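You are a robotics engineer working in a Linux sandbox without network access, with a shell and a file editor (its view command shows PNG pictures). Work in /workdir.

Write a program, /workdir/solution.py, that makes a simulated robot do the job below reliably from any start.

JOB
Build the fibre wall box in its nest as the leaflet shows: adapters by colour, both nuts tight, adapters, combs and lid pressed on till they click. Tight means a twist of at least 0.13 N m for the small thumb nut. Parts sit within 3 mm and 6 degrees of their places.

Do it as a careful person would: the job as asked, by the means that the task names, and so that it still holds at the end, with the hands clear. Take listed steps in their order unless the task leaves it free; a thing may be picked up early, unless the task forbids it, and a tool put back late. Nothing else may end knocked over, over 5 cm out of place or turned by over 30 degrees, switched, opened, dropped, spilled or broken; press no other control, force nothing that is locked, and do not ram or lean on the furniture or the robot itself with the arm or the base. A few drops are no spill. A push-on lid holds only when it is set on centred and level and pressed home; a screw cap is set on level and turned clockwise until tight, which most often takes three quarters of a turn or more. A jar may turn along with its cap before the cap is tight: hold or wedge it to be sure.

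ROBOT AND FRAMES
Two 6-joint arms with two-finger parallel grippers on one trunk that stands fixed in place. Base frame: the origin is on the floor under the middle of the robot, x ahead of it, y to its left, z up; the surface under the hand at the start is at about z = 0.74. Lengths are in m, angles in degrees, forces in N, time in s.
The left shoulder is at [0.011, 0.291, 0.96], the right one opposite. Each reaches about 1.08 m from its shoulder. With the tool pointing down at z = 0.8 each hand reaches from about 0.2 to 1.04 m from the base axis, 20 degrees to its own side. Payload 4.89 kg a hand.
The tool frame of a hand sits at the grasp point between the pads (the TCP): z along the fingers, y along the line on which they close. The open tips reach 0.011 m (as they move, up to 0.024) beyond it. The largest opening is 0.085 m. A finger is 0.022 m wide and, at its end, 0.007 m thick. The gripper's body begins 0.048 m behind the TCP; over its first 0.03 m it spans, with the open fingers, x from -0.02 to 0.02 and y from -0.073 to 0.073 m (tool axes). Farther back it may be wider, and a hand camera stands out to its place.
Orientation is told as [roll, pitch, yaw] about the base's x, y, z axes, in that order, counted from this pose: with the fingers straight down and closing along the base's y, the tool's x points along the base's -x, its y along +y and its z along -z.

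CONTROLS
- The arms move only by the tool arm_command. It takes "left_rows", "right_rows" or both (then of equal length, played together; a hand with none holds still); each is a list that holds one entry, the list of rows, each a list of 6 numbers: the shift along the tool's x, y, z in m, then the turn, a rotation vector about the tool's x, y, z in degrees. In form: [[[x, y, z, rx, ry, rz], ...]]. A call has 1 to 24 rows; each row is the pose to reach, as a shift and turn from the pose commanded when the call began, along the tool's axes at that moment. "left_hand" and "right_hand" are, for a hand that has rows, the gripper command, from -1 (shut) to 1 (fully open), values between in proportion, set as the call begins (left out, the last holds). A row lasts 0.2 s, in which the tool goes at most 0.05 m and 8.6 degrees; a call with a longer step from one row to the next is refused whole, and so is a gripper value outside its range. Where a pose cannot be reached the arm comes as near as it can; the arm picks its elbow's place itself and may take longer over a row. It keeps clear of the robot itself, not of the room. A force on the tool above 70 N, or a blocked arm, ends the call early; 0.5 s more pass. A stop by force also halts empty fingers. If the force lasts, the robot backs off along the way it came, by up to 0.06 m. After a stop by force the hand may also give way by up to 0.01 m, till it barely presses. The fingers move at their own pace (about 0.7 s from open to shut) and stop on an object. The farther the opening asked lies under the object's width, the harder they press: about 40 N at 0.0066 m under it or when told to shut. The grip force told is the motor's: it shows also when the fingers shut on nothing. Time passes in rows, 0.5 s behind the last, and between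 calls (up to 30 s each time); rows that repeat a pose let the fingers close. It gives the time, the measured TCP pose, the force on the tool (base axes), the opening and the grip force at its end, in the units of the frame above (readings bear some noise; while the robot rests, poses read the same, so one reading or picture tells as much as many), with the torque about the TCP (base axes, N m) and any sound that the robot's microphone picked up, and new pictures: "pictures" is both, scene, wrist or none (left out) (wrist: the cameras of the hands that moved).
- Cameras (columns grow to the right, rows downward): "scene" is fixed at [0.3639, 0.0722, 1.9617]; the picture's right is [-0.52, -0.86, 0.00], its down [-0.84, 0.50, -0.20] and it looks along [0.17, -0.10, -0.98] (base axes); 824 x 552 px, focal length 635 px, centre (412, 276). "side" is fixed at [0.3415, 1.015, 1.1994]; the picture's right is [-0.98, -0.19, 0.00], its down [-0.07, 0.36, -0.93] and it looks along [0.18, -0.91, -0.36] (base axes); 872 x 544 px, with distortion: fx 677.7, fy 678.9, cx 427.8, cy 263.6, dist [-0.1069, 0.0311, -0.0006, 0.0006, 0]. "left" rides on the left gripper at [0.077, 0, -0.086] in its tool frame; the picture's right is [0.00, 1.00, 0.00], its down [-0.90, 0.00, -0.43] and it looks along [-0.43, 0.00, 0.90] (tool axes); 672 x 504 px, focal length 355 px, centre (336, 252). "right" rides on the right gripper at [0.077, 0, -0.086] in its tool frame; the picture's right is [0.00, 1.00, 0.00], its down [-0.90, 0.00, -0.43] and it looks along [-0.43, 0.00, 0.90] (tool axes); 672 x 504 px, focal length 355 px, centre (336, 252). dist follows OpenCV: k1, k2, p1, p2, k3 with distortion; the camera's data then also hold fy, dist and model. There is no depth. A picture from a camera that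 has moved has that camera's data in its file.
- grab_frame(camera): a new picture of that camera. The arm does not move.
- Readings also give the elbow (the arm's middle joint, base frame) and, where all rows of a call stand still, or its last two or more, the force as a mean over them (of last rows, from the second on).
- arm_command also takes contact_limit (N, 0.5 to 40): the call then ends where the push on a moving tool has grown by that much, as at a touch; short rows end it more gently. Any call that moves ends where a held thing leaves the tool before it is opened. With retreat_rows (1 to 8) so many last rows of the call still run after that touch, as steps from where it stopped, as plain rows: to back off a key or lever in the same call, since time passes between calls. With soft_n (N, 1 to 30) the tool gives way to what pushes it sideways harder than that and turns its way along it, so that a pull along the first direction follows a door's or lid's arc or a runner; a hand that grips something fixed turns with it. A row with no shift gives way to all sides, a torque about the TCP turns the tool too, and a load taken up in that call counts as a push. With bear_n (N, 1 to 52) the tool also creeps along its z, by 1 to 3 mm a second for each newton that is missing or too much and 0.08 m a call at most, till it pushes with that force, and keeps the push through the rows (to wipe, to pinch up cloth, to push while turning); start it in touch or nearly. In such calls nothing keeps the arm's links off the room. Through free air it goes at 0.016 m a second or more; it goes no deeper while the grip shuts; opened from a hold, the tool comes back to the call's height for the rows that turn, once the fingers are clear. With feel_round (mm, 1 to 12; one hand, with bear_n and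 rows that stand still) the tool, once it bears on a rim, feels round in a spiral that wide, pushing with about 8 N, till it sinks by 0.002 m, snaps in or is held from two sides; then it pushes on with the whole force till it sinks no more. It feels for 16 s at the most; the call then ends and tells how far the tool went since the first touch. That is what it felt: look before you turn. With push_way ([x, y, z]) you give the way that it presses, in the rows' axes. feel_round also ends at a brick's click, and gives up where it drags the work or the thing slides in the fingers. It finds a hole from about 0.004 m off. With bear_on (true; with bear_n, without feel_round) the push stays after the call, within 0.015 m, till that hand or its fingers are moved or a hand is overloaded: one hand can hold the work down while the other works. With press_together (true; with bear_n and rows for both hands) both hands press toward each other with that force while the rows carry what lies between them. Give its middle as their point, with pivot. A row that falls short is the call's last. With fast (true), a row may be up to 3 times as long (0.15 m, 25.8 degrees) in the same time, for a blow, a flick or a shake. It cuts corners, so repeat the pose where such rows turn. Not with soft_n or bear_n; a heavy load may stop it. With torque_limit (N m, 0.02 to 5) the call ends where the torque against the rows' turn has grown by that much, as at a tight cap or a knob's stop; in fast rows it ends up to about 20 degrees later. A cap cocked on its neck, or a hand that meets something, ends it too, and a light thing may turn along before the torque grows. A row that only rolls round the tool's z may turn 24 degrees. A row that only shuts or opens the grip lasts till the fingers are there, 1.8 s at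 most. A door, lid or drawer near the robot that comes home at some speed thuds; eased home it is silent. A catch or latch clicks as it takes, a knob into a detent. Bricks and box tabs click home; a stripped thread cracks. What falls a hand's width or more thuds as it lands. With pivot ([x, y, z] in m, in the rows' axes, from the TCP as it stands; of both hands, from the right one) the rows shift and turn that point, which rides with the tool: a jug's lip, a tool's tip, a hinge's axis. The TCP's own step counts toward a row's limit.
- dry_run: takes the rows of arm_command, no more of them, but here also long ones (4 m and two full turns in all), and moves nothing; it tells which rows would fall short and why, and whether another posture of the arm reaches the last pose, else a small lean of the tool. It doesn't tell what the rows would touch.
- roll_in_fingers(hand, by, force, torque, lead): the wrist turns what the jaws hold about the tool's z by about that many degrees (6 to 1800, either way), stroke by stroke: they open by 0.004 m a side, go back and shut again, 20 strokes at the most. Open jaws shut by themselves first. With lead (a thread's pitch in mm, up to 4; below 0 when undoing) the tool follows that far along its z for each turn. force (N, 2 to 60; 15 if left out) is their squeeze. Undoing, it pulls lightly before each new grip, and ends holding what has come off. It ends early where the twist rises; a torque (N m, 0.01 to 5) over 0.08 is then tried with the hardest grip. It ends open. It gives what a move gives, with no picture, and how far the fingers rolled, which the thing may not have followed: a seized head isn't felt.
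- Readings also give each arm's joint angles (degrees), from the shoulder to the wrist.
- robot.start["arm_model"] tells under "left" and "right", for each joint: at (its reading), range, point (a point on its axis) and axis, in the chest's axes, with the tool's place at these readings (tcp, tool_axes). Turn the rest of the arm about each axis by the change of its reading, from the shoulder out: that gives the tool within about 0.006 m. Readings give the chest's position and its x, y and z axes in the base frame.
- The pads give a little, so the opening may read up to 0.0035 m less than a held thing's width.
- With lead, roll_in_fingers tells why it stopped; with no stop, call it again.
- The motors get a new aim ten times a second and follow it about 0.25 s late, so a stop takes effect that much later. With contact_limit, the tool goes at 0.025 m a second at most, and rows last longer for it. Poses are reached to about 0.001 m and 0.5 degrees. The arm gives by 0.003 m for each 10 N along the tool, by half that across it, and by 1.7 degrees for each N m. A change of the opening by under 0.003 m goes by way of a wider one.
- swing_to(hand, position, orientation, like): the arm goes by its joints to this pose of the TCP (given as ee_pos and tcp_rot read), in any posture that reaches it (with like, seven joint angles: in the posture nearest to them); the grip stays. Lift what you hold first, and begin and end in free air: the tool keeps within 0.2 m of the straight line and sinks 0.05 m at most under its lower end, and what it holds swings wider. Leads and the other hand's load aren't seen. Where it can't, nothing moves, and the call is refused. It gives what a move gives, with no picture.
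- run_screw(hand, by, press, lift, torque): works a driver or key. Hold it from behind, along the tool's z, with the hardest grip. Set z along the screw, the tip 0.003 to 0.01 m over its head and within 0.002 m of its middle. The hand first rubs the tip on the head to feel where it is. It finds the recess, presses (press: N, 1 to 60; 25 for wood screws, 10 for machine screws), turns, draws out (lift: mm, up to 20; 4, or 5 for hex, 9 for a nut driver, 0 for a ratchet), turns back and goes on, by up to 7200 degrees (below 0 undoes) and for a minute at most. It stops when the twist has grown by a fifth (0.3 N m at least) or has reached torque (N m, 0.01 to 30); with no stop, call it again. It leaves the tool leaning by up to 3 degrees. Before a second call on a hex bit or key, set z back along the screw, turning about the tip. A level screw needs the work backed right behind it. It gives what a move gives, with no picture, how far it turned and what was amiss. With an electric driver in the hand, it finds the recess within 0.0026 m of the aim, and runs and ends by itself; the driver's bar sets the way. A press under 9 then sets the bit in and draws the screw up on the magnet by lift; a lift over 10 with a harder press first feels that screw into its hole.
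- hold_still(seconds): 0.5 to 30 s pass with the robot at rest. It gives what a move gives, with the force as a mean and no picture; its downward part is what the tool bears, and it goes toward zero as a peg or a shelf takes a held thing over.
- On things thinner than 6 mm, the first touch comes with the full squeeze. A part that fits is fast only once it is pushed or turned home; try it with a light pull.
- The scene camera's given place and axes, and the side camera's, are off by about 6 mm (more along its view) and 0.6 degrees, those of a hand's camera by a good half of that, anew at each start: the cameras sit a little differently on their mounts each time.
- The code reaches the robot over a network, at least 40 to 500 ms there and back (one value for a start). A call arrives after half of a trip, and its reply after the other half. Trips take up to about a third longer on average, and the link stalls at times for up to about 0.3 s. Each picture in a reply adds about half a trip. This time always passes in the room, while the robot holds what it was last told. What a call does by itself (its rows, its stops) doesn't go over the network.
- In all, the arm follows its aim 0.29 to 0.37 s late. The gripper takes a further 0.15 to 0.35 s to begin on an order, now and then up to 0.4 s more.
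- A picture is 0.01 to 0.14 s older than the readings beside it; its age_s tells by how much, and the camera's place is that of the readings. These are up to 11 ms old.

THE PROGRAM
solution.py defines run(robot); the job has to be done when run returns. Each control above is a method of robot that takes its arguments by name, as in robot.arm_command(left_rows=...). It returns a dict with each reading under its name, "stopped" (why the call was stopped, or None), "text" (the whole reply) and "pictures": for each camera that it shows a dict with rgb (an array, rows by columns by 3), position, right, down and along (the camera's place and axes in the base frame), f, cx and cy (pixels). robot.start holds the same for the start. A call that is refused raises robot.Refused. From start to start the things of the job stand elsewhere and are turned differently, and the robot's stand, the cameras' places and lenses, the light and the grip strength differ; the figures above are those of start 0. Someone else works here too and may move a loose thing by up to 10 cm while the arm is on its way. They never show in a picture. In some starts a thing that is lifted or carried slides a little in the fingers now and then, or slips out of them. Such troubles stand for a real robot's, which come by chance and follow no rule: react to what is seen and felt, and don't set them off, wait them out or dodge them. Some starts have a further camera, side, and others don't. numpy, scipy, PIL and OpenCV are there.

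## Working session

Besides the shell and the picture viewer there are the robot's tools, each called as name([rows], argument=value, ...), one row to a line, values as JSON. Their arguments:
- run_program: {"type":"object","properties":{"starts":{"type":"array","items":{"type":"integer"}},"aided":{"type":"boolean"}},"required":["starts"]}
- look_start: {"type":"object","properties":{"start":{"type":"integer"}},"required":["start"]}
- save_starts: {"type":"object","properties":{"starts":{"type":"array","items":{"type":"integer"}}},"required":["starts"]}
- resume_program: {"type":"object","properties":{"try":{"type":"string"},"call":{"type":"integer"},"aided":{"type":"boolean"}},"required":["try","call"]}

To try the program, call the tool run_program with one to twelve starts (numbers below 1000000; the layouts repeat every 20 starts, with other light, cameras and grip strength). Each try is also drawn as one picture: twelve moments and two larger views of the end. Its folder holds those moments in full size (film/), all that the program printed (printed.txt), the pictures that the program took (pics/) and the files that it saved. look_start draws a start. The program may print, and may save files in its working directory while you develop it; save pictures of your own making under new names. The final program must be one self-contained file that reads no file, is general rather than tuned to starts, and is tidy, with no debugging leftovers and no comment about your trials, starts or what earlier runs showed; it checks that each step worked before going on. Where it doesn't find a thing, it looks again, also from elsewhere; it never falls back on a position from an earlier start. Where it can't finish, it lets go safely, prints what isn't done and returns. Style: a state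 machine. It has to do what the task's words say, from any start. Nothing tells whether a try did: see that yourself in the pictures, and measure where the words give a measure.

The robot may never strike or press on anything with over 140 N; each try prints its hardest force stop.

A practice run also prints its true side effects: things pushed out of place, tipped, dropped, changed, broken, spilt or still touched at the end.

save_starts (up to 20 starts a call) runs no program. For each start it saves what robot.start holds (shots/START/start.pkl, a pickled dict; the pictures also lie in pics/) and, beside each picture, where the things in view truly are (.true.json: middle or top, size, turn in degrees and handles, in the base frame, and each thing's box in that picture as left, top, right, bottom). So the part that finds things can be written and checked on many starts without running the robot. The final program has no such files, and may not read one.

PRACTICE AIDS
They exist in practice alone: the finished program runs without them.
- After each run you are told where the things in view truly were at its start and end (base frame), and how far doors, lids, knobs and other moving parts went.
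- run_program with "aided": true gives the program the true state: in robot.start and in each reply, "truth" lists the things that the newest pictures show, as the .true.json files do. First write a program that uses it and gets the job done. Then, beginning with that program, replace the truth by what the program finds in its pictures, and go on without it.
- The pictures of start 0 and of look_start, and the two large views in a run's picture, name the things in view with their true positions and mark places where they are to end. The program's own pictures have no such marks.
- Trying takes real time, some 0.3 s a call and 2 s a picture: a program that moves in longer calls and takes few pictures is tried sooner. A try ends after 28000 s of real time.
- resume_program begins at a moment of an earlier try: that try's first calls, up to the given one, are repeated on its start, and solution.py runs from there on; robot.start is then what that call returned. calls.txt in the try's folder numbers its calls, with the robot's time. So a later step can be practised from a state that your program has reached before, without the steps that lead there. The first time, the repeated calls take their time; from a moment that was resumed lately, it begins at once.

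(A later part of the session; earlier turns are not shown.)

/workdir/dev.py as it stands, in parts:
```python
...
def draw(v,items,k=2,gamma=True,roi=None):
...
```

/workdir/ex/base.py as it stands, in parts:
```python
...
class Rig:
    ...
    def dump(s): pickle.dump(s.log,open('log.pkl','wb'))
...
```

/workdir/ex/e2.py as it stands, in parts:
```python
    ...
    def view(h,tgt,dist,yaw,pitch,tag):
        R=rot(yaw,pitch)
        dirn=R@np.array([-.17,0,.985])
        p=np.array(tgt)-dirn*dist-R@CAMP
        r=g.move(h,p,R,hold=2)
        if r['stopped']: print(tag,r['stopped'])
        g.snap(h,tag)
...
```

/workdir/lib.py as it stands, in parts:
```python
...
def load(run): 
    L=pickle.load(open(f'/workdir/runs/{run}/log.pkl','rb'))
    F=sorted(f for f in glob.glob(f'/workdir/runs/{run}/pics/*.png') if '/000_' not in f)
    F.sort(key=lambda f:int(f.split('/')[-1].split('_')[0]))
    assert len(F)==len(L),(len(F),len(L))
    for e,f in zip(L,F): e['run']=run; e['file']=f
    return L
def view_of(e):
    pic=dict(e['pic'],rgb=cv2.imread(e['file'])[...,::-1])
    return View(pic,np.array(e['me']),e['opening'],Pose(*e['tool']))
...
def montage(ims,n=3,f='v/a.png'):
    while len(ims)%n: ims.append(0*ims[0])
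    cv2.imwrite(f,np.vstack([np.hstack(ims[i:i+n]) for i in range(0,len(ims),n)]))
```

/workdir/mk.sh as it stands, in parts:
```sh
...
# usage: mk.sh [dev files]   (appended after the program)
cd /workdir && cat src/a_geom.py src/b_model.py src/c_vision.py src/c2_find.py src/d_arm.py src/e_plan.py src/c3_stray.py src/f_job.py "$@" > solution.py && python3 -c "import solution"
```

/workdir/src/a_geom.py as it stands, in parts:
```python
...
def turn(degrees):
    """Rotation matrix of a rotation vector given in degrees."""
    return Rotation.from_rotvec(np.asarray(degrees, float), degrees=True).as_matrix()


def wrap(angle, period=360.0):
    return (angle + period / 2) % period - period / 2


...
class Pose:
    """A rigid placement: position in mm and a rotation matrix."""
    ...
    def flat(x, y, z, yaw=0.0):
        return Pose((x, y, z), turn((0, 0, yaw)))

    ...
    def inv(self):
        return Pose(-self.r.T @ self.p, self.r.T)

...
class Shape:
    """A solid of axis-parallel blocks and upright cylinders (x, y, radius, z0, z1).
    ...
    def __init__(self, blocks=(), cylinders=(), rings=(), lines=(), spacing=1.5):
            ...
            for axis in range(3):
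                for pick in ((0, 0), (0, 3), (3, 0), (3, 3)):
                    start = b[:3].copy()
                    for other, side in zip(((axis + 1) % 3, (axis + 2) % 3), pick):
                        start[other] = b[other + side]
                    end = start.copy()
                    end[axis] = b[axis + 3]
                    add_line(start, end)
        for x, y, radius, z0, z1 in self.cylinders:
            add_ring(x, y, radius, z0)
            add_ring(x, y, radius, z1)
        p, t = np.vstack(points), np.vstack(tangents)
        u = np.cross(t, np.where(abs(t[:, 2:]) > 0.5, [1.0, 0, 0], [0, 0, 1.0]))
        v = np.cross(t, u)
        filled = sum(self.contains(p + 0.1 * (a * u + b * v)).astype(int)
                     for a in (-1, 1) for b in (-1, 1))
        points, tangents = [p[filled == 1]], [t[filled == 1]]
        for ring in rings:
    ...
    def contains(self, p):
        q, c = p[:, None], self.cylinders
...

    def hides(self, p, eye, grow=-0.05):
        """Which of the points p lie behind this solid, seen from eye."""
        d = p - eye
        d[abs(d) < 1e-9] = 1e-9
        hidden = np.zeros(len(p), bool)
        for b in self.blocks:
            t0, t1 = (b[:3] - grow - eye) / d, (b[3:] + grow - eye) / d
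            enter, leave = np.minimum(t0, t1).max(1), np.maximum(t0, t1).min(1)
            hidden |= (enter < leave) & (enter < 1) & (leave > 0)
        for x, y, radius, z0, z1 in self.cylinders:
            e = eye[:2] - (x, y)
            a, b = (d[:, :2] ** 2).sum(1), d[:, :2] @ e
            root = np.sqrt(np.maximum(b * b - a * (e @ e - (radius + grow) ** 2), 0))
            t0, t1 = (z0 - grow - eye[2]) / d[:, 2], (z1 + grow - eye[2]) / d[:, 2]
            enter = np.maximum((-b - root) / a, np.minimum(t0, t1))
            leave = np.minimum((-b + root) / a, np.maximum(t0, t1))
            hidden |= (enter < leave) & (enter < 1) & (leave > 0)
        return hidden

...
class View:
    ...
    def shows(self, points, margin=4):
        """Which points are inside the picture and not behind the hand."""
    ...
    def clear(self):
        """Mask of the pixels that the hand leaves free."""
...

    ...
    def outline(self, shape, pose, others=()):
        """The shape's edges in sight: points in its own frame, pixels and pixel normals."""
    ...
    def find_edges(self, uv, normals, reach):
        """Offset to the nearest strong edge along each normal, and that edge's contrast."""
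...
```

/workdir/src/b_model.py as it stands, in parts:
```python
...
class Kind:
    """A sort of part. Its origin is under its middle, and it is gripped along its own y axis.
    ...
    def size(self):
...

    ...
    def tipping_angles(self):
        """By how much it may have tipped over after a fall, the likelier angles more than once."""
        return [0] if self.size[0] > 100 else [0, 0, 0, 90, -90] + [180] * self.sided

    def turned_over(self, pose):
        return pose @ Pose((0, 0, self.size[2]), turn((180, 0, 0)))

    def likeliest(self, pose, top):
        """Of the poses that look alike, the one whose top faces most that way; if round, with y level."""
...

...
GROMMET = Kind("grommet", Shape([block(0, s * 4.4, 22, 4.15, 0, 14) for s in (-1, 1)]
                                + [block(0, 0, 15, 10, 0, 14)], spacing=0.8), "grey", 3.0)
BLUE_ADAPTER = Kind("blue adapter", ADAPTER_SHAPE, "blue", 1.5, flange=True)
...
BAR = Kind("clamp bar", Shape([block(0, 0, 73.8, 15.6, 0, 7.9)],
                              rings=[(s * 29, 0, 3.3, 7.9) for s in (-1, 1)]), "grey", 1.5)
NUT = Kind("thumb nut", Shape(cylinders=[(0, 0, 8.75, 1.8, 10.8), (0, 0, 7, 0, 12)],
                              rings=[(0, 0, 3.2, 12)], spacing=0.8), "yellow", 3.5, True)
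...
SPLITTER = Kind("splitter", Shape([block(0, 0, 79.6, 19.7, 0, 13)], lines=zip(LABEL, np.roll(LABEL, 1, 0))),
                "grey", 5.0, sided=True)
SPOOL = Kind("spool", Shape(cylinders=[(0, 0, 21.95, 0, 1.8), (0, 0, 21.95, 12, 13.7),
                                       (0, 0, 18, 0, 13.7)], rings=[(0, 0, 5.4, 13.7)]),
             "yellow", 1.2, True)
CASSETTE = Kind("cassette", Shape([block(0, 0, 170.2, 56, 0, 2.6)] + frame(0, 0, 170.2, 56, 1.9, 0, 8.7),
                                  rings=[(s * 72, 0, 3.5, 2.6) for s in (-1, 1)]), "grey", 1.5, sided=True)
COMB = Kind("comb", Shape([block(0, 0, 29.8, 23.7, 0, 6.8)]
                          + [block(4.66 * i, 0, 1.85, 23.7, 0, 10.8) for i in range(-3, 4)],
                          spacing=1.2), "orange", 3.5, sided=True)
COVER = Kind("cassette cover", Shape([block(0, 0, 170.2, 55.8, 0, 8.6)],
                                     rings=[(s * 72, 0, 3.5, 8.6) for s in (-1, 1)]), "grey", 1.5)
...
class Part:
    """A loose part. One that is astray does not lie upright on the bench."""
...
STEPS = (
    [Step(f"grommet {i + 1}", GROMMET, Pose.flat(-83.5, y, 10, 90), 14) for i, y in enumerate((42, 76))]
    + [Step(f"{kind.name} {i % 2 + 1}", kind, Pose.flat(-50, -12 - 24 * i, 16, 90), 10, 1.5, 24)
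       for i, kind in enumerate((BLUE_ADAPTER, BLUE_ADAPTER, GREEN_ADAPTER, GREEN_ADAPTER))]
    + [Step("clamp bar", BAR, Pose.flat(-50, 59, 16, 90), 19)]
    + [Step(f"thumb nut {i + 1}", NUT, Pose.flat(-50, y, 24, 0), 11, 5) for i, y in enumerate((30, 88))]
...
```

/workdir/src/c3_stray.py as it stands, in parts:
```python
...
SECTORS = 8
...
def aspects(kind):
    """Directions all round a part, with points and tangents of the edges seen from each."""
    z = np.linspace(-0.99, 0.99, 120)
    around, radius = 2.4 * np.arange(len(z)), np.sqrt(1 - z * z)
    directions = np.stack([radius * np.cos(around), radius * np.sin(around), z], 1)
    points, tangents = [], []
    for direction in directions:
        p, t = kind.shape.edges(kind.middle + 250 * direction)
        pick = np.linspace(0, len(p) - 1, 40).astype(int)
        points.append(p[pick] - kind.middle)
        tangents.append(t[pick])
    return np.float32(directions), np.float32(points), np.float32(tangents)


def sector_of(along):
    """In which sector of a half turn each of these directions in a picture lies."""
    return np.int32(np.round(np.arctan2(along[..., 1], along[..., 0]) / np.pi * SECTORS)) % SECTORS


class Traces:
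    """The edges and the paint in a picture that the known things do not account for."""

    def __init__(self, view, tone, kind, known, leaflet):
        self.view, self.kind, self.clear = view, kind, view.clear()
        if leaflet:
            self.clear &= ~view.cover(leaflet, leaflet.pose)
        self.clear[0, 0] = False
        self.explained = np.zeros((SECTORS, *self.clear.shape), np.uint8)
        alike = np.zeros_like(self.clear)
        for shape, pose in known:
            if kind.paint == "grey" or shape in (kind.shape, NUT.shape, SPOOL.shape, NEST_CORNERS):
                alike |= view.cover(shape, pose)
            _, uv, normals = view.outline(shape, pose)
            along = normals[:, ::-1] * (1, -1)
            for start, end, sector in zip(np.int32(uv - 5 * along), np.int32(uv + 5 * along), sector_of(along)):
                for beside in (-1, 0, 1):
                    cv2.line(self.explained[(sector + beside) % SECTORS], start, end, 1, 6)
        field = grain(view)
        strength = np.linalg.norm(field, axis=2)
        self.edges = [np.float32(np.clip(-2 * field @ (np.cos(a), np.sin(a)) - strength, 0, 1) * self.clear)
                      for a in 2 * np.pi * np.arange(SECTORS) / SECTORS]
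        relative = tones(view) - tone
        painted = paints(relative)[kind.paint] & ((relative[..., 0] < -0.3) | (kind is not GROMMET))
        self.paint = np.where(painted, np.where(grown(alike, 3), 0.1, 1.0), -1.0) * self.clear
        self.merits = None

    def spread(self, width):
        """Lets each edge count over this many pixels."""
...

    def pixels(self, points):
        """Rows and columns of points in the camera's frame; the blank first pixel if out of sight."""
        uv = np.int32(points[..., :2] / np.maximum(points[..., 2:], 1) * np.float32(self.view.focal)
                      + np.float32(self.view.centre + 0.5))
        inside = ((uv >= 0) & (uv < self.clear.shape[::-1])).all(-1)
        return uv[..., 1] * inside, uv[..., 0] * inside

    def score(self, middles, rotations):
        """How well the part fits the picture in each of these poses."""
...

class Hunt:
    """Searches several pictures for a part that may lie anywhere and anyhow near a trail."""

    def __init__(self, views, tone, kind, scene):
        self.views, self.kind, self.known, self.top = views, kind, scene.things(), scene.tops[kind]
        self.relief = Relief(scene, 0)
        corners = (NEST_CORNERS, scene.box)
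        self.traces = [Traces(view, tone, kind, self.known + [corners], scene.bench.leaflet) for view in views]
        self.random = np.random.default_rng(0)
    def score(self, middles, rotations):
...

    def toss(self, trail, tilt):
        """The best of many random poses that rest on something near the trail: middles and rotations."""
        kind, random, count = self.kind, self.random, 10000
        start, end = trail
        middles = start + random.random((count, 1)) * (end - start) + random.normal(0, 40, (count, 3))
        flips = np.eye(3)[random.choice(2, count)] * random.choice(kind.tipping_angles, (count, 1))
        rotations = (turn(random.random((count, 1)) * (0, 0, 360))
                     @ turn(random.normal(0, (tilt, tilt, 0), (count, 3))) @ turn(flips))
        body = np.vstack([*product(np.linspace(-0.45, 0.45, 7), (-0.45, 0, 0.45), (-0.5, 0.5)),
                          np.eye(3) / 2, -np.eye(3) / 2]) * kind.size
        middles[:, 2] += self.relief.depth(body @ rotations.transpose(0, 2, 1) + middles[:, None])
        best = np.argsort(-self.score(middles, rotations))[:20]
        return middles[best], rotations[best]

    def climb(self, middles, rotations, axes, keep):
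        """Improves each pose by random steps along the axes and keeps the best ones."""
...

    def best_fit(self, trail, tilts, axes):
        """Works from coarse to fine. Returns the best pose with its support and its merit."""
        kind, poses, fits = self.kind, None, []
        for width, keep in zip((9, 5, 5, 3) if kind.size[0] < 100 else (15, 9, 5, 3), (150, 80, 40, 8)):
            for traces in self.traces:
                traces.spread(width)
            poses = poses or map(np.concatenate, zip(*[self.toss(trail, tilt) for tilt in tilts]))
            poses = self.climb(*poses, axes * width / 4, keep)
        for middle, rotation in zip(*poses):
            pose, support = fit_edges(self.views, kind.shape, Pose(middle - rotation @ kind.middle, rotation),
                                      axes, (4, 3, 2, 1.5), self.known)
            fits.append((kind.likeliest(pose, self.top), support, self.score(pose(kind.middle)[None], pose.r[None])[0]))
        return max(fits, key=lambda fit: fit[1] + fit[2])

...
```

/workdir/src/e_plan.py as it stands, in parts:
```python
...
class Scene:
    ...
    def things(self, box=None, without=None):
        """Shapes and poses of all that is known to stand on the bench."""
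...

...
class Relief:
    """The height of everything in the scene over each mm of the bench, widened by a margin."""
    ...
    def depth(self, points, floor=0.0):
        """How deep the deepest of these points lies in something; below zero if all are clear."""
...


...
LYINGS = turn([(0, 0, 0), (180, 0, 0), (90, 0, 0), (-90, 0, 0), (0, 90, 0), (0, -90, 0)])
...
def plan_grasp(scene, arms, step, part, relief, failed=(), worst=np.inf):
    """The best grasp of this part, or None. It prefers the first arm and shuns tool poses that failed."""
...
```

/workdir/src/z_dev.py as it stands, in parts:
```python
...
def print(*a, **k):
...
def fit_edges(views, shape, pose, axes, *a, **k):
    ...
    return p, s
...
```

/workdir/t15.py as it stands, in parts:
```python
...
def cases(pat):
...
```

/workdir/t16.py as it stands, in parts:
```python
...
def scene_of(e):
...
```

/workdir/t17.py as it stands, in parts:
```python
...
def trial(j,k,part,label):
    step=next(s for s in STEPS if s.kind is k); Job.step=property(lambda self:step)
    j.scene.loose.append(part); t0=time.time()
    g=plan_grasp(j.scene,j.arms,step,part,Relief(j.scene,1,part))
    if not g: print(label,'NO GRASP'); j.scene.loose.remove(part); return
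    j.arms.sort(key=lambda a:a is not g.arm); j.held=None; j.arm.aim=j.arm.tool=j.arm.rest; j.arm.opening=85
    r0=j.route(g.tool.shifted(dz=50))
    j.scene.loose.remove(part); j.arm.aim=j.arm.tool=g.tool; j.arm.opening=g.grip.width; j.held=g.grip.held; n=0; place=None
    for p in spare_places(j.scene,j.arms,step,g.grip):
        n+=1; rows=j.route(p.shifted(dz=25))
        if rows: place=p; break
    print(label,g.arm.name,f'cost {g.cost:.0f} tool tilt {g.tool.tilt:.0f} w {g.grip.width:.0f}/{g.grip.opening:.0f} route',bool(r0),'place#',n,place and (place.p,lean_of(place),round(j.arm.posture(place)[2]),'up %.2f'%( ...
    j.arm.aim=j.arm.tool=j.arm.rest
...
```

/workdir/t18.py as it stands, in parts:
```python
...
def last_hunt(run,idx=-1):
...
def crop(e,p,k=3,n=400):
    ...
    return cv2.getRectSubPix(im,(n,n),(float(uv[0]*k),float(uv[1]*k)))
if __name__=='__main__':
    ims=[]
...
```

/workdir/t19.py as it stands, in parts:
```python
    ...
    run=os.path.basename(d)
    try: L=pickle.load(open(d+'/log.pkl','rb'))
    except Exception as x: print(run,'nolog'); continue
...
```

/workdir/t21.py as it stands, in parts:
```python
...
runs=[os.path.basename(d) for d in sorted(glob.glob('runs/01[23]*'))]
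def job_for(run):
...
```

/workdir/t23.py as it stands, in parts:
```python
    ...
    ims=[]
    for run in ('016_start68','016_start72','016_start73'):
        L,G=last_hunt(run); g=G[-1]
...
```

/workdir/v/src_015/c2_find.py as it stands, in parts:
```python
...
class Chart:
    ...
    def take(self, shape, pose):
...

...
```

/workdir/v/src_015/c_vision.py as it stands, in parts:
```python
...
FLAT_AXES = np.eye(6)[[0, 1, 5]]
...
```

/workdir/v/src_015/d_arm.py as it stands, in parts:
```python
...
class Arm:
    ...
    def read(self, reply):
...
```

View /workdir/v/a.png

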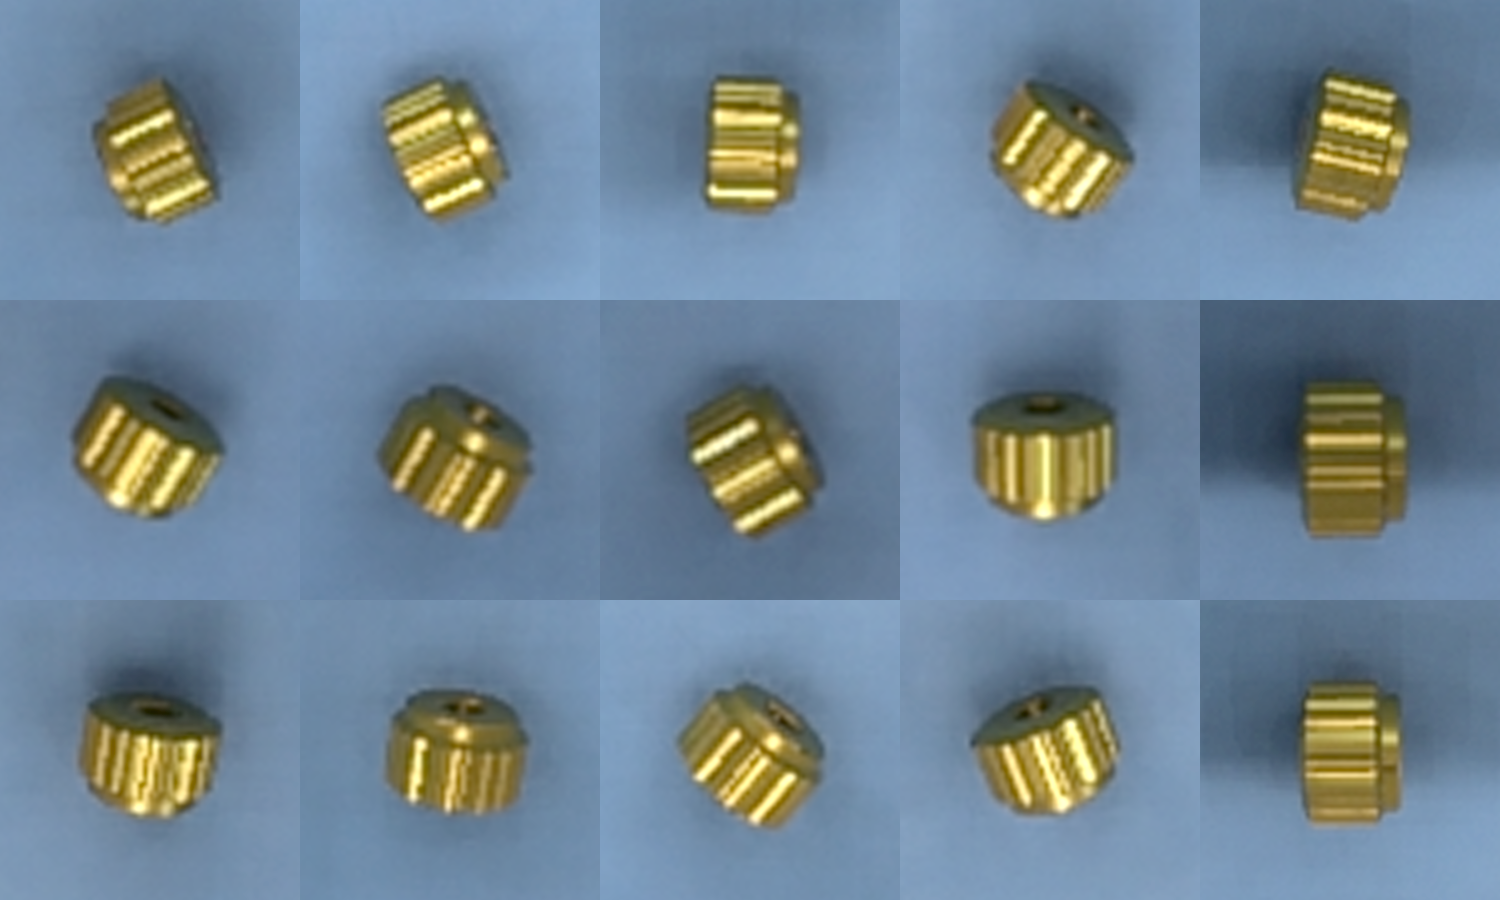

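```bash
cd /workdir && cat > t24.py <<'E'
from t18 import *
np.set_printoptions(precision=2)
def nut(R,r,c,top=0.0,rt=7,H=12): 
    return Shape(cylinders=[(0,0,R,c,H-top),(0,0,r,0,H-top)]+([(0,0,rt,c,H)] if top else []),rings=[(0,0,3.2,H),(0,0,3.2,0)],spacing=0.8)
D=[]
for run in ('016_start68','016_start72','016_start73'):
    L,G=last_hunt(run); g=G[-1]
    t=[t for e in g for t in things(e) if 'nut' in t['name'] and t['centre'][2]<.76][0]
    V=[view_of(e) for e in g]; m=np.array(t['centre'])*1000; sh=nut(8.75,7,2.5)
    best=max((fit_edges(V,sh,Pose(m-r@(0,0,6),r),np.eye(6),(4,3,2,1.5)) for r in [turn((0,0,a))@turn((0,90,0)) for a in range(0,360,20)]),key=lambda f:f[1])
    print(run,best[0].r[:,2],best[0]((0,0,6)),best[1]); D.append((V,best[0]))
U=[]
for run in ('016_start68','016_start70','016_start71','016_start77','013_start35','013_start41'):
    L=load(run); e=[e for e in L if e['tag']=='approach thumb nut 1'][0]; v=view_of(e)
    t=min([t for t in things(e) if 'nut' in t['name']],key=lambda t:np.linalg.norm(np.array(t['centre'])*1000-e['tool'][0]))
    U.append(([v],Pose.flat(t['centre'][0]*1000,t['centre'][1]*1000,e['box'][0][2])))
def resid(V,sh,p,axes):
    p,s=fit_edges(V,sh,p,axes,(3,2,1.5)); o=np.concatenate([v.find_edges(*v.outline(sh,p)[1:],2)[0] for v in V]); return s,np.median(abs(o))
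for name,sh in [('old',NUT.shape)]+[(a,nut(*a)) for a in [(8.75,7,2.5),(8.75,7,2),(8.75,7,3),(8.75,7.5,2.5),(8.75,6.5,2.5),(8.5,7,2.5),(9,7,2.5),(8.75,7,2.5,0.5,8),(8.75,7,2.5,1,7),(8.75,7,2.5,0.3,7),(8.75,7,2.5,0,7,11.5)]]:
    print(name,'side',np.mean([resid(V,sh,p,np.eye(6)) for V,p in D],0),'up',np.mean([resid(V,sh,p,np.eye(6)[:2]) for V,p in U],0))
sh=nut(8.75,7,2.5)
montage([draw(V[i],[(sh,p)],k=6,roi=(300,300)) for V,p in D for i in (1,2)]+[draw(V[0],[(sh,fit_edges(V,sh,p,np.eye(6)[:2],(3,2,1.5))[0])],k=4,roi=(300,300)) for V,p in U[:3]]+[crop(load(r)[[e['tag'] for e in load(r)].index('approach thumb nut 1')],U[i][1]((0,0,6)),4,300) for i,r in enumerate(('016_start68','016_start70','016_start71'))],6)
E
python3 t24.py
```

```text
016_start68 [-0.22 -0.98  0.02] [535.32  94.18 748.8 ] 0.7223168654173765
016_start72 [-0.08 -1.   -0.01] [508.03 124.51 748.55] 0.6991869918699187
016_start73 [ 0.01 -1.   -0.  ] [601.45 126.28 749.75] 0.7107692307692308
old side [0.79 0.37] up [0.9  0.31]
(8.75, 7, 2.5) side [0.72 0.59] up [0.86 0.42]
(8.75, 7, 2) side [0.7  0.64] up [0.8  0.42]
(8.75, 7, 3) side [0.75 0.54] up [0.93 0.42]
(8.75, 7.5, 2.5) side [0.69 0.64] up [0.86 0.42]
(8.75, 6.5, 2.5) side [0.72 0.55] up [0.86 0.42]
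(8.5, 7, 2.5) side [0.73 0.64] up [0.94 0.48]
(9, 7, 2.5) side [0.7  0.59] up [0.67 0.63]
(8.75, 7, 2.5, 0.5, 8) side [0.76 0.53] up [0.76 0.56]
(8.75, 7, 2.5, 1, 7) side [0.84 0.36] up [0.92 0.28]
(8.75, 7, 2.5, 0.3, 7) side [0.76 0.52] up [0.91 0.44]
(8.75, 7, 2.5, 0, 7, 11.5) side [0.82 0.48] up [0.93 0.39]
```

View /workdir/v/a.png

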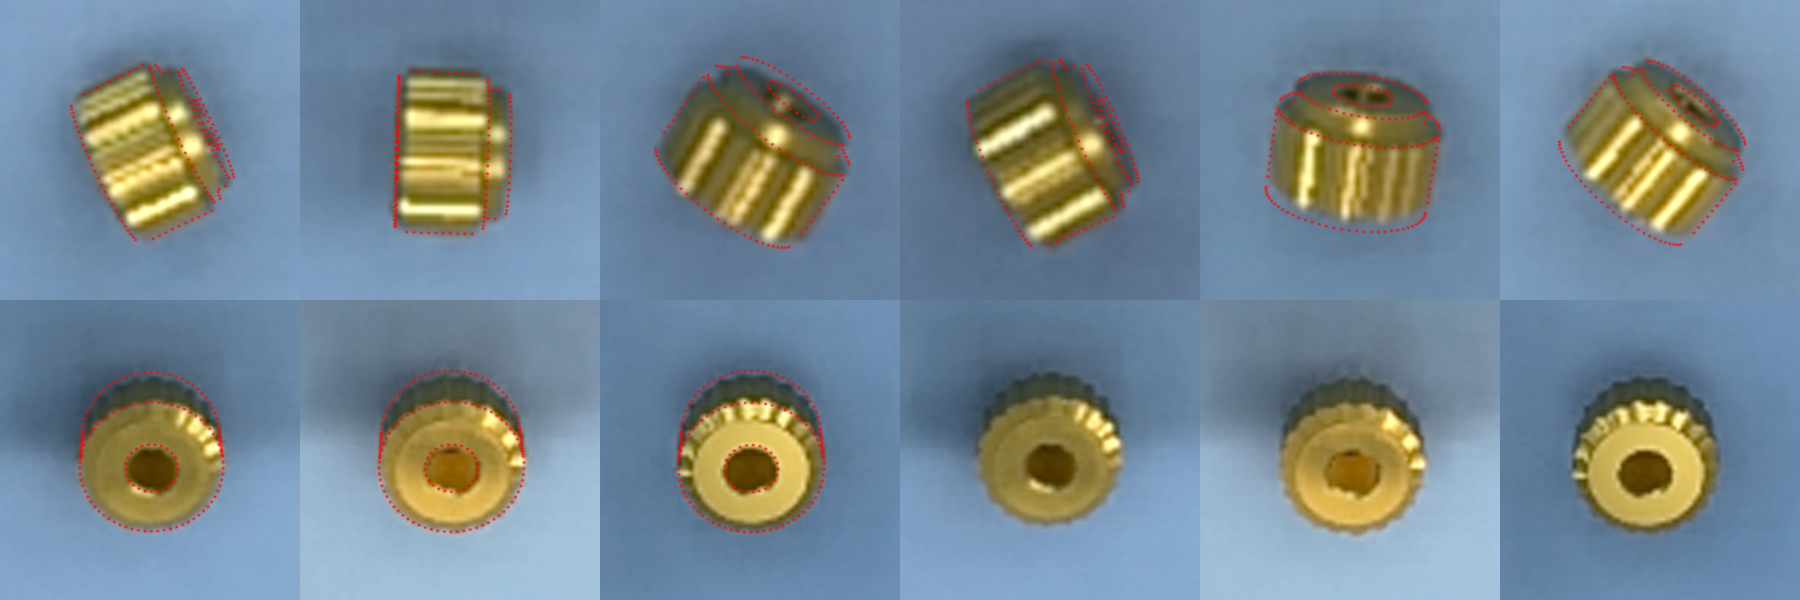

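```bash
cd /workdir && cat > t25.py <<'E'
exec(open('t24.py').read().split("for name,sh in")[0])
# all nut hunts with truth
H=[]
for run in ('015_start62','016_start68','016_start70','016_start72','016_start73','016_start76','016_start77'):
    L,G=last_hunt(run)
    for g in G:
        if g[0]['kind']!='thumb nut': continue
        ts=[t for e in g for t in things(e) if 'nut' in t['name'] and t['centre'][2]<.76]
        if not ts: continue
        t=min(ts,key=lambda t:np.linalg.norm(np.array(t['centre'])*1000-g[0]['trail'][1]))
        if H and H[-1][2]==t: continue
        H.append((run,[view_of(e) for e in g],t))
for a in [(8.75,7,2.5,1,7),(8.6,7,2.8,1,7),(8.6,6.8,3,1,7),(8.6,7,3,1.3,7),(8.6,7,3,0.8,7.2),(8.5,7,3,1,7),(8.6,7.2,2.8,1,7)]:
    sh=nut(*a); print(a,'side',np.mean([resid(V,sh,p,np.eye(6)) for V,p in D],0),'up',np.mean([resid(V,sh,p,np.eye(6)[:2]) for V,p in U],0))
sh=nut(8.6,7,2.8,1,7)
for run,V,t in H:
    m=np.array(t['centre'])*1000; out=[]
    side=max((fit_edges(V,sh,Pose(m-r@(0,0,6),r),FLAT_AXES,(4,3,2,1.5)) for r in [turn((0,0,a))@turn((0,90,0)) for a in range(0,360,30)]),key=lambda f:f[1])
    other=fit_edges(V,sh,NUT.turned_over(side[0]),FLAT_AXES,(4,3,2,1.5))
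    m[2]=746.1; up,down=[fit_edges(V,sh,Pose(m-r@(0,0,6),r),FLAT_AXES,(4,3,2,1.5))[1] for r in (np.eye(3),turn((180,0,0)))]
    print(run,t['tilt'],'side %.2f flipped %.2f up %.2f down %.2f'%(side[1],other[1],up,down))
E
python3 t25.py
```

```text
016_start68 [-0.22 -0.98  0.02] [535.32  94.18 748.8 ] 0.7223168654173765
016_start72 [-0.08 -1.   -0.01] [508.03 124.51 748.55] 0.6991869918699187
016_start73 [ 0.01 -1.   -0.  ] [601.45 126.28 749.75] 0.7107692307692308
(8.75, 7, 2.5, 1, 7) side [0.84 0.36] up [0.92 0.28]
(8.6, 7, 2.8, 1, 7) side [0.84 0.35] up [0.92 0.28]
(8.6, 6.8, 3, 1, 7) side [0.83 0.36] up [0.92 0.29]
(8.6, 7, 3, 1.3, 7) side [0.83 0.39] up [0.92 0.29]
(8.6, 7, 3, 0.8, 7.2) side [0.83 0.38] up [0.87 0.32]
(8.5, 7, 3, 1, 7) side [0.84 0.38] up [0.91 0.4 ]
(8.6, 7.2, 2.8, 1, 7) side [0.84 0.37] up [0.92 0.28]
015_start62 90 side 0.83 flipped 0.72 up 0.56 down 0.56
015_start62 180 side 0.67 flipped 0.63 up 0.85 down 0.96
016_start68 90 side 0.87 flipped 0.72 up 0.55 down 0.57
016_start68 90 side 0.86 flipped 0.71 up 0.55 down 0.62
016_start68 90 side 0.86 flipped 0.71 up 0.55 down 0.57
016_start68 90 side 0.86 flipped 0.65 up 0.50 down 0.50
016_start68 90 side 0.84 flipped 0.65 up 0.56 down 0.59
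016_start70 90 side 0.85 flipped 0.71 up 0.54 down 0.58
016_start70 180 side 0.67 flipped 0.64 up 0.84 down 0.90
016_start70 180 side 0.64 flipped 0.61 up 0.80 down 0.92
016_start70 90 side 0.92 flipped 0.78 up 0.58 down 0.61
016_start70 90 side 0.89 flipped 0.73 up 0.58 down 0.62
016_start70 90 side 0.83 flipped 0.67 up 0.55 down 0.52
016_start70 0 side 0.67 flipped 0.67 up 0.98 down 0.92
016_start72 90 side 0.86 flipped 0.66 up 0.56 down 0.57
016_start72 180 side 0.63 flipped 0.61 up 0.82 down 0.93
016_start72 180 side 0.66 flipped 0.62 up 0.84 down 0.95
016_start72 180 side 0.57 flipped 0.57 up 0.73 down 0.88
016_start72 90 side 0.85 flipped 0.67 up 0.50 down 0.56
016_start73 90 side 0.88 flipped 0.65 up 0.55 down 0.60
016_start73 90 side 0.76 flipped 0.64 up 0.39 down 0.43
016_start73 90 side 0.85 flipped 0.66 up 0.58 down 0.61
016_start73 180 side 0.64 flipped 0.62 up 0.74 down 0.88
016_start73 90 side 0.85 flipped 0.69 up 0.56 down 0.59
016_start73 90 side 0.85 flipped 0.69 up 0.54 down 0.60
016_start76 90 side 0.83 flipped 0.65 up 0.59 down 0.56
016_start77 90 side 0.87 flipped 0.70 up 0.60 down 0.62
016_start77 90 side 0.86 flipped 0.70 up 0.54 down 0.60
016_start77 90 side 0.83 flipped 0.64 up 0.50 down 0.54
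016_start77 0 side 0.67 flipped 0.67 up 0.94 down 0.91
```

```bash
cd /workdir && cat > sub.py <<'E'
def sub(f,a,b,n=1):
    s=open(f).read(); assert s.count(a)==n,(f,a,s.count(a)); open(f,'w').write(s.replace(a,b))
def between(f,a,b,new):
    s=open(f).read(); i=s.index(a); j=s.index(b,i) if b else len(s); open(f,'w').write(s[:i]+new+s[j:])
E
python3 - <<'E'
from sub import *
f='src/b_model.py'
between(f,'NUT = Kind(','LABEL =','''NUT = Kind("thumb nut", Shape(cylinders=[(0, 0, 8.7, 2.7, 11), (0, 0, 7, 0, 12)],
                              rings=[(0, 0, 3.2, z) for z in (0, 12)], spacing=0.8),
           "yellow", 3.5, round=True, sided=True)
''')
sub(f,'"yellow", 1.2, True)','"yellow", 1.2, round=True)')
between(f,'''        """By how much it may have tipped''','    def turned_over','''        """By how much it may have tipped over after a fall."""
        return [0] if self.size[0] > 100 else [0, 90] + [180] * self.sided

''')
f='src/c3_stray.py'
sub(f,"def toss(self, trail, tilt):","def toss(self, trail, tipping, tilt):")
sub(f,"flips = np.eye(3)[random.choice(2, count)] * random.choice(kind.tipping_angles, (count, 1))","flips = np.eye(3)[random.choice(2, count)] * tipping")
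between(f,"    def best_fit(self",None,'''    def best_fit(self, middles, rotations, axes):
        """Fits these poses to the edges, either way up if that shows. Returns pose, support and merit."""
        kind, fits = self.kind, []
        poses = [Pose(middle - rotation @ kind.middle, rotation) for middle, rotation in zip(middles, rotations)]
        for start in poses + [kind.turned_over(pose) for pose in poses if 180 in kind.tipping_angles]:
            pose, support = fit_edges(self.views, kind.shape, start, axes, (4, 3, 2, 1.5), self.known)
            merit = self.score(pose(kind.middle)[None], pose.r[None])[0]
            fits.append((kind.likeliest(pose, self.top), support, merit))
        return max(fits, key=lambda fit: fit[1] + fit[2])

    def candidates(self, trail):
        """The best fits that lie flat and that lie tilted, on each face, worked from coarse to fine."""
        families = [(tipping, tilts, axes) for tilts, axes in (([0] * 5, FLAT_AXES), ([4, 8, 12, 16] * 2, np.eye(6)))
                    for tipping in self.kind.tipping_angles]
        poses = [None] * len(families)
        for width, keep in zip((9, 5, 5, 3) if self.kind.size[0] < 100 else (15, 9, 5, 3), (80, 50, 25, 4)):
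            for traces in self.traces:
                traces.spread(width)
            for i, (tipping, tilts, axes) in enumerate(families):
                start = poses[i] or map(np.concatenate, zip(*[self.toss(trail, tipping, tilt) for tilt in tilts]))
                poses[i] = self.climb(*start, axes * width / 4, keep)
        return [self.best_fit(*best, axes) for best, (_, _, axes) in zip(poses, families)]

    def find(self, trail):
        """The part as it lies, or None. It is taken to lie flat unless a tilt fits clearly better."""
        fits = self.candidates(trail)
        flat, tilted = [max(half, key=lambda fit: fit[1] + fit[2])
                        for half in (fits[:len(fits) // 2], fits[len(fits) // 2:])]
        pose, support, merit = flat if min(flat[1] / 0.8 - tilted[1], flat[2] / 0.9 - tilted[2]) > 0 else tilted
        if support < 0.65 or merit < 0.33:
            return None
        return Part(self.kind, pose, np.inf, astray=pose.r[2, 2] < 0.9999 or abs(pose.p[2] - self.relief.z) > 1)
''')
E
cat > t26.py <<'E'
# all logged hunts -> v/hunts.pkl index ; python t26.py part nparts [absent]
from t18 import *
def all_hunts():
    H=[]
    for run,k,g,t in cases('014'):
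        a,b=g[0]['trail']; a=a if np.linalg.norm(a-b)<300 else b+(a-b)*300/np.linalg.norm(a-b)
        H.append((run,k.name,g,t,(a,b)))
    for d in sorted(glob.glob('runs/01[5-9]*')+glob.glob('runs/02*')):
        run=os.path.basename(d)
        if not os.path.exists(d+'/log.pkl'): continue
        L,G=last_hunt(run); seen=[]
        for g in G:
            k=KN[g[0]['kind']]; known=[p[0] for n,p in g[0]['loose'] if n==k.name]+[(Pose(*g[0]['box'])@SN[n].seat).p for n in g[0]['fit'] if SN[n].kind is k]
            ts=[t for e in g for t in things(e) if NAMES.get(t['name']) is k and not any(np.linalg.norm(np.array(t['centre'][:2])*1000-q[:2])<12 for q in known)]
            t=ts[0] if ts else None
            if t in seen and t: continue
            seen.append(t); H.append((run,k.name,g,t,g[0]['trail']))
    return H
if __name__=='__main__':
    if sys.argv[1]=='index': H=all_hunts(); pickle.dump(H,open('v/hunts.pkl','wb')); print(len(H)); sys.exit()
    H=pickle.load(open('v/hunts.pkl','rb')); sel=eval(sys.argv[1]); absent=len(sys.argv)>2; rng=np.random.default_rng(1)
    _c=Hunt.candidates
    def cand(self,tr): self.fits=_c(self,tr); return self.fits
    Hunt.candidates=cand
    for i in sel:
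        if i>=len(H): break
        run,kn,g,t,trail=H[i]; k=KN[kn]; e=g[0]; sc=scene_of(e); V=[view_of(x) for x in g]; t0=time.time()
        if absent: k=[q for q in (GROMMET,BAR,SPLITTER,GROMMET,COVER,NUT,CASSETTE,BAR,COMB,BLUE_ADAPTER)[i%10:]+(GROMMET,BAR) if q is not k][0]; trail=sc.way_across_box if i%2 else trail
        h=Hunt(V,e['tone'],k,sc); p=h.find(trail); best=max(h.fits,key=lambda f:f[1]+f[2]); pose=p.pose if p else best[0]
        s,m=[(f[1],f[2]) for f in h.fits if f[0] is pose][0]
        tilt=np.degrees(np.arccos(pose.r[2,2].clip(-1,1))); err=None if t is None else np.linalg.norm(pose(k.middle)-np.array(t['centre'])*1000)
        tt=t and t['tilt']; dt=None if t is None else (abs(tilt-tt) if k.sided else abs(min(tilt,180-tilt)-min(tt,180-tt)))
        ok='ok' if p and t and err<3 and dt<12 else 'none' if not p and not t else 'BAD' if p else 'MISS'
        print(i,run[-2:],k.name,('(real '+kn+') '+('FOUND' if p else '-')) if absent else ok,f's{s:.2f} m{m:.2f} tilt {tilt:.0f}/{tt} err',err and round(err,1),f'{time.time()-t0:.0f}s',flush=True)
E
export OMP_NUM_THREADS=1; python3 t26.py index
```

```text
212
```

```bash
cd /workdir && export OMP_NUM_THREADS=1 && (python3 t26.py "range(0,212,2)" > v/h0.txt 2>&1 & python3 t26.py "range(1,212,2)" > v/h1.txt 2>&1 & sleep 240; cat v/h0.txt v/h1.txt | sort -n)
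```

```text
0 45 thumb nut ok s0.94 m0.97 tilt 0/0 err 1.2 55s
1 45 comb ok s0.97 m0.87 tilt 0/0 err 0.9 56s
2 45 splitter ok s0.92 m0.54 tilt 0/0 err 1.1 47s
3 45 cassette cover ok s0.94 m0.79 tilt 3/3 err 0.8 17s
4 47 grommet ok s0.83 m0.60 tilt 76/103 err 0.8 27s
5 47 comb ok s0.94 m0.82 tilt 0/0 err 0.5 49s
6 47 lid BAD s0.91 m0.53 tilt 6/None err None 13s
7 47 cassette ok s0.97 m0.67 tilt 13/13 err 0.8 16s
8 50 splitter ok s0.94 m0.66 tilt 19/19 err 1.2 44s
9 50 comb ok s0.98 m0.67 tilt 0/0 err 0.1 50s
10 50 spool ok s0.85 m0.89 tilt 0/0 err 1.3 26s
11 50 cassette cover ok s0.92 m0.56 tilt 20/20 err 0.5 16s
```

```bash
cd /workdir && pkill -f t26.py; export OMP_NUM_THREADS=1; python3 -m cProfile -s tottime t26.py "[0]" 2>&1 | head -30
```

```text
0 45 thumb nut ok s0.94 m0.97 tilt 0/0 err 1.2 50s
         1944783 function calls (1928602 primitive calls) in 51.991 seconds

   Ordered by: internal time

   ncalls  tottime  percall  cumtime  percall filename:lineno(function)
      924   16.853    0.018   32.795    0.035 <string>:70(score)
     1848    8.976    0.005   12.964    0.007 <string>:63(pixels)
   183340    7.760    0.000    7.760    0.000 {method 'reduce' of 'numpy.ufunc' objects}
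    15632    5.088    0.000    8.661    0.001 <string>:149(hides)
     1000    1.820    0.002    1.894    0.002 <string>:23(sector_of)
       39    0.958    0.025   22.828    0.585 <string>:96(toss)
       39    0.866    0.022    1.264    0.032 <string>:83(depth)
    44916    0.846    0.000    0.875    0.000 <string>:44(__call__)
    13886    0.573    0.000    0.585    0.000 <string>:16(turn)
       16    0.547    0.034    0.777    0.049 <string>:55(spread)
     7262    0.391    0.000    1.293    0.000 <string>:234(project)
     1838    0.323    0.000    0.323    0.000 {method 'argmax' of 'numpy.ndarray' objects}
     1533    0.317    0.000    0.318    0.000 _methods.py:98(_clip)
      768    0.311    0.000    0.903    0.001 <string>:298(find_edges)
      844    0.304    0.000   10.780    0.013 <string>:282(outline)
     2316    0.264    0.000    0.264    0.000 {remap}
      964    0.263    0.000    0.874    0.001 <string>:168(edges)
    23699    0.260    0.000    0.379    0.000 <string>:47(inv)
   112326    0.209    0.000    0.209    0.000 {built-in method numpy.array}
     4619    0.191    0.000    0.202    0.000 shape_base.py:380(stack)
    13534    0.187    0.000    0.692    0.000 <string>:53(nudged)
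        4    0.166    0.042    0.963    0.241 <string>:31(__init__)
        3    0.145    0.048    0.145    0.048 {built-in method _pickle.load}
      128    0.135    0.001    0.135    0.001 {blur}
```

```bash
cd /workdir && python3 - <<'E'
from sub import *
f='src/c3_stray.py'
sub(f,"""        points.append(p[pick] - kind.middle)
        tangents.append(t[pick])""","""        points.append((p[pick] - kind.middle).T)
        tangents.append(t[pick].T)""")
between(f,"def sector_of(along):","class Traces",'''def sector_of(right, down):
    """In which sector of a half turn each of these directions in a picture lies."""
    return np.int32(np.arctan2(down, right) * (SECTORS / np.pi) + (SECTORS + 0.5)) % SECTORS


''')
sub(f,"sector_of(along)):\n                for","sector_of(*along.T)):\n                for")
between(f,"    def pixels(self, points):","class Hunt",'''    def pixels(self, x, y, z):
        """Numbers of the pixels that show points in the camera's frame; the blank first if out of sight."""
        height, width = self.clear.shape
        u, v = [np.int32(along / np.maximum(z, 1) * float(focal) + float(centre + 0.5))
                for along, focal, centre in zip((x, y), self.view.focal, self.view.centre)]
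        return (v * width + u) * ((u >= 0) & (u < width) & (v >= 0) & (v < height))

    def score(self, middles, rotations):
        """How well the part fits the picture in each of these poses."""
        directions, points, tangents = aspects(self.kind)
        camera = self.view.camera
        axes, offsets = np.float32(camera.r.T @ rotations), np.float32(camera.inv()(middles))
        aspect = (np.einsum("ni,nij->nj", -offsets, axes) @ directions.T).argmax(1)
        outline, (dx, dy, dz) = [(axes @ vectors[aspect]).swapaxes(0, 1) for vectors in (points, tangents)]
        x, y, z = outline + offsets.T[..., None]
        on_edges = sector_of(dx * z - x * dz, dy * z - y * dz) * self.clear.size + self.pixels(x, y, z)
        inside = self.pixels(*(0.6 * outline[..., ::3] + offsets.T[..., None]))
        return self.merits.take(on_edges).mean(1) + 0.3 * self.paint.take(inside).mean(1)


''')
f='src/a_geom.py'
between(f,"        d = p - eye\n        d[abs","        for x, y, radius, z0, z1 in self.cylinders:\n            e = eye",'''        d = p - eye
        d[abs(d) < 1e-9] = 1e-9
        t0, t1 = [(corners - eye).T[..., None] / d.T[:, None]
                  for corners in (self.blocks[:, :3] - grow, self.blocks[:, 3:] + grow)]
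        enter, leave = np.minimum(t0, t1).max(0), np.maximum(t0, t1).min(0)
        hidden = ((enter < leave) & (enter < 1) & (leave > 0)).any(0)
''')
E
export OMP_NUM_THREADS=1; python3 -m cProfile -s tottime t26.py "[0]" 2>&1 | head -16
```

```text
0 45 thumb nut ok s0.94 m0.97 tilt 0/0 err 1.2 21s
         1595446 function calls (1579263 primitive calls) in 23.324 seconds

   Ordered by: internal time

   ncalls  tottime  percall  cumtime  percall filename:lineno(function)
      924    3.532    0.004    7.986    0.009 <string>:70(score)
    76212    3.169    0.000    3.169    0.000 {method 'reduce' of 'numpy.ufunc' objects}
    15632    3.102    0.000    5.910    0.000 <string>:149(hides)
     1848    1.728    0.001    1.728    0.001 <string>:63(pixels)
     1000    0.940    0.001    0.940    0.001 <string>:23(sector_of)
     1849    0.872    0.000    0.872    0.000 {method 'take' of 'numpy.ndarray' objects}
    44916    0.798    0.000    0.824    0.000 <string>:44(__call__)
       39    0.691    0.018    6.630    0.170 <string>:96(toss)
       39    0.639    0.016    0.921    0.024 <string>:83(depth)
       16    0.523    0.033    0.729    0.046 <string>:55(spread)
```

```bash
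cd /workdir && export OMP_NUM_THREADS=1 && (python3 t26.py "range(0,212,2)" > v/h0.txt 2>&1 & python3 t26.py "range(1,212,2)" > v/h1.txt 2>&1 & wait; cat v/h0.txt v/h1.txt | sort -n > v/h.txt; grep -c " ok " v/h.txt; grep -v " ok " v/h.txt)
```

```text
Still running in the background as job /tmp/bash_jobs.1000/633c2580b902 (pid 6819).
```

```bash
cd /workdir && cat > t27.py <<'E'
# Monte Carlo: parts resting flat (any face) on the box floor or on the nest plate / beside it
from t21 import *
from collections import Counter
rng=np.random.default_rng(int(sys.argv[1])); C=Counter()
for run in runs[int(sys.argv[1])%2::8]:
    j=job_for(run); sc=j.scene; allp=list(sc.loose)
    for it in range(int(sys.argv[2])):
        first=rng.choice([0,1,2,3,4,5,6,7,8,9,10,11,13,14]); k=STEPS[first].kind; sc.fitted=list(STEPS[:first])
        sc.loose=[p for p in allp if any(s.kind is p.kind for s in STEPS[first:])]; rel=Relief(sc,0)
        face=rng.choice([0,0,0,0,2,4]) if k.size[0]<35 else rng.choice([0,0,0,2]) if k is not SPOOL else 0
        seat=STEPS[first].seat.p; src=np.array([rng.uniform(-250,100),250 if k in(NUT,BAR) else -250,0])
        for _ in range(300):
            r=turn((0,0,rng.uniform(0,360)))@LYINGS[face]; m=sc.box(seat*(1,1,0)+rng.uniform(0,.6)*(src-seat)*(1,1,0)+np.r_[rng.normal(0,15,2),0])
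            loc=sc.box.inv()(m); floor=10 if abs(loc[0])<82 and abs(loc[1])<107 else 5.6 if abs(loc[0])<103 and abs(loc[1])<128 else 0
            if floor==0: continue
            m[2]=sc.box.p[2]+floor+(abs(r)@k.size)[2]/2; pose=k.likeliest(Pose(m-r@k.middle,r),r[:,2])
            g=np.array(list(product(*[np.linspace(a,b,12) for a,b in zip(k.shape.low+.3,k.shape.high-.3)]))); g=g[k.shape.contains(g)]
            if rel.depth(pose(g))<0.2: break
        else: continue
        part=Part(k,pose,astray=True); sc.loose.append(part); t=time.time()
        step=STEPS[first]; g=None
        for margin in eval(os.environ.get('M','(1,)')):
            g=g or plan_grasp(sc,j.arms,step,part,Relief(sc,margin,part))
        C[bool(g)]+=1
        if not g: print(run[-2:],step.name,'face',face,loc[:2],'yaw %.0f'%wrap(pose.yaw,180),'%.0fs'%(time.time()-t),flush=True)
print(C)
E
sleep 420; cat v/h0.txt v/h1.txt | sort -n > v/h.txt; wc -l v/h.txt; grep -v " ok " v/h.txt
```

```text
209 v/h.txt
6 47 lid BAD s0.91 m0.53 tilt 6/None err None 10s
17 52 lid BAD s0.86 m0.61 tilt 9/None err None 8s
28 55 lid BAD s0.85 m0.55 tilt 11/None err None 9s
32 56 lid BAD s0.83 m0.47 tilt 8/None err None 8s
38 61 blue adapter MISS s0.20 m-0.09 tilt 82/180 err 116.5 12s
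41 61 blue adapter BAD s0.85 m0.83 tilt 0/None err None 15s
42 61 blue adapter BAD s0.84 m0.83 tilt 0/None err None 11s
44 61 blue adapter BAD s0.84 m0.82 tilt 0/None err None 11s
46 61 blue adapter BAD s0.84 m0.83 tilt 0/None err None 10s
58 63 thumb nut MISS s0.60 m0.21 tilt 56/0 err 379.6 23s
61 64 grommet MISS s0.86 m0.33 tilt 90/90 err 0.5 13s
70 65 green adapter MISS s0.61 m0.47 tilt 31/180 err 1.7 15s
72 65 green adapter MISS s0.59 m0.51 tilt 34/180 err 3.3 15s
79 65 green adapter BAD s0.87 m0.86 tilt 0/None err None 13s
80 65 green adapter MISS s0.57 m0.52 tilt 31/180 err 2.8 15s
103 67 blue adapter MISS s0.90 m0.32 tilt 0/0 err 1.2 14s
108 67 green adapter MISS s0.58 m0.48 tilt 32/180 err 1.4 16s
127 68 thumb nut BAD s0.84 m0.99 tilt 180/None err None 24s
128 68 thumb nut BAD s0.87 m1.00 tilt 180/None err None 19s
134 69 clamp bar MISS s0.96 m0.32 tilt 86/90 err 0.6 11s
153 71 grommet MISS s0.77 m0.31 tilt 90/90 err 0.5 13s
157 71 grommet BAD s0.93 m0.92 tilt 0/None err None 14s
165 72 cassette MISS s0.44 m0.05 tilt 18/0 err 422.7 7s
178 73 thumb nut BAD s0.93 m1.00 tilt 180/None err None 20s
195 75 lid BAD s0.86 m0.38 tilt 7/None err None 7s
196 75 lid BAD s0.96 m0.80 tilt 0/None err None 7s
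```

```bash
cd /workdir && export OMP_NUM_THREADS=1 && sleep 20; awk '/ ok /{for(i=1;i<=NF;i++) if($i~/^s0|^s1/){s=substr($i,2); m=substr($(i+1),2); if(s+m<1.3) print}}' v/h.txt; (python3 t26.py "range(0,212,6)" a > v/g0.txt 2>&1 & python3 t26.py "range(1,212,6)" a > v/g1.txt 2>&1 & wait; cat v/g0.txt v/g1.txt | sort -n | sed 's/tilt.*//' | awk '{for(i=1;i<=NF;i++) if($i~/^s0|^s1/){s=substr($i,2); m=substr($(i+1),2); if(s+m>0.8) print}}')
```

```text
35 61 grommet ok s0.83 m0.34 tilt 27/27 err 1.5 15s
98 67 grommet ok s0.85 m0.43 tilt 90/90 err 1.2 15s
151 70 cassette cover ok s0.87 m0.36 tilt 8/9 err 1.0 8s
193 75 cassette cover ok s0.90 m0.36 tilt 17/17 err 0.6 6s
1 45 clamp bar (real comb) - s0.91 m0.19 
7 47 clamp bar (real cassette) - s0.40 m0.54 
12 51 splitter (real blue adapter) - s0.61 m0.31 
13 51 grommet (real thumb nut) - s0.75 m0.13 
18 52 comb (real cassette cover) FOUND s0.76 m0.37 
19 53 blue adapter (real grommet) - s1.00 m-0.00 
31 56 clamp bar (real comb) - s0.90 m0.28 
42 61 splitter (real blue adapter) - s0.72 m0.21 
43 61 grommet (real blue adapter) - s0.91 m0.04 
55 62 thumb nut (real clamp bar) - s0.63 m0.31 
67 65 clamp bar (real green adapter) - s0.61 m0.23 
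73 65 grommet (real green adapter) - s1.00 m0.09 
79 65 blue adapter (real green adapter) - s0.97 m0.01 
91 66 clamp bar (real green adapter) - s0.81 m0.28 
97 66 clamp bar (real green adapter) - s0.76 m0.27 
102 67 splitter (real blue adapter) FOUND s0.95 m0.37 
109 67 blue adapter (real green adapter) - s1.00 m0.05 
115 67 thumb nut (real green adapter) - s0.96 m0.02 
121 68 clamp bar (real blue adapter) - s0.83 m0.26 
127 68 clamp bar (real thumb nut) - s0.66 m0.28 
132 69 splitter (real grommet) - s0.72 m0.30 
150 70 grommet (real comb) - s0.75 m0.27 
151 70 clamp bar (real cassette cover) - s0.92 m0.08 
157 71 clamp bar (real grommet) - s0.84 m0.28 
162 71 splitter (real green adapter) - s0.55 m0.31 
181 74 clamp bar (real blue adapter) - s0.96 m0.25 
187 75 clamp bar (real green adapter) - s0.95 m0.13 
192 75 splitter (real cassette) - s0.60 m0.59 
199 76 blue adapter (real grommet) - s0.97 m0.01 
205 77 thumb nut (real clamp bar) - s1.00 m0.00 
```

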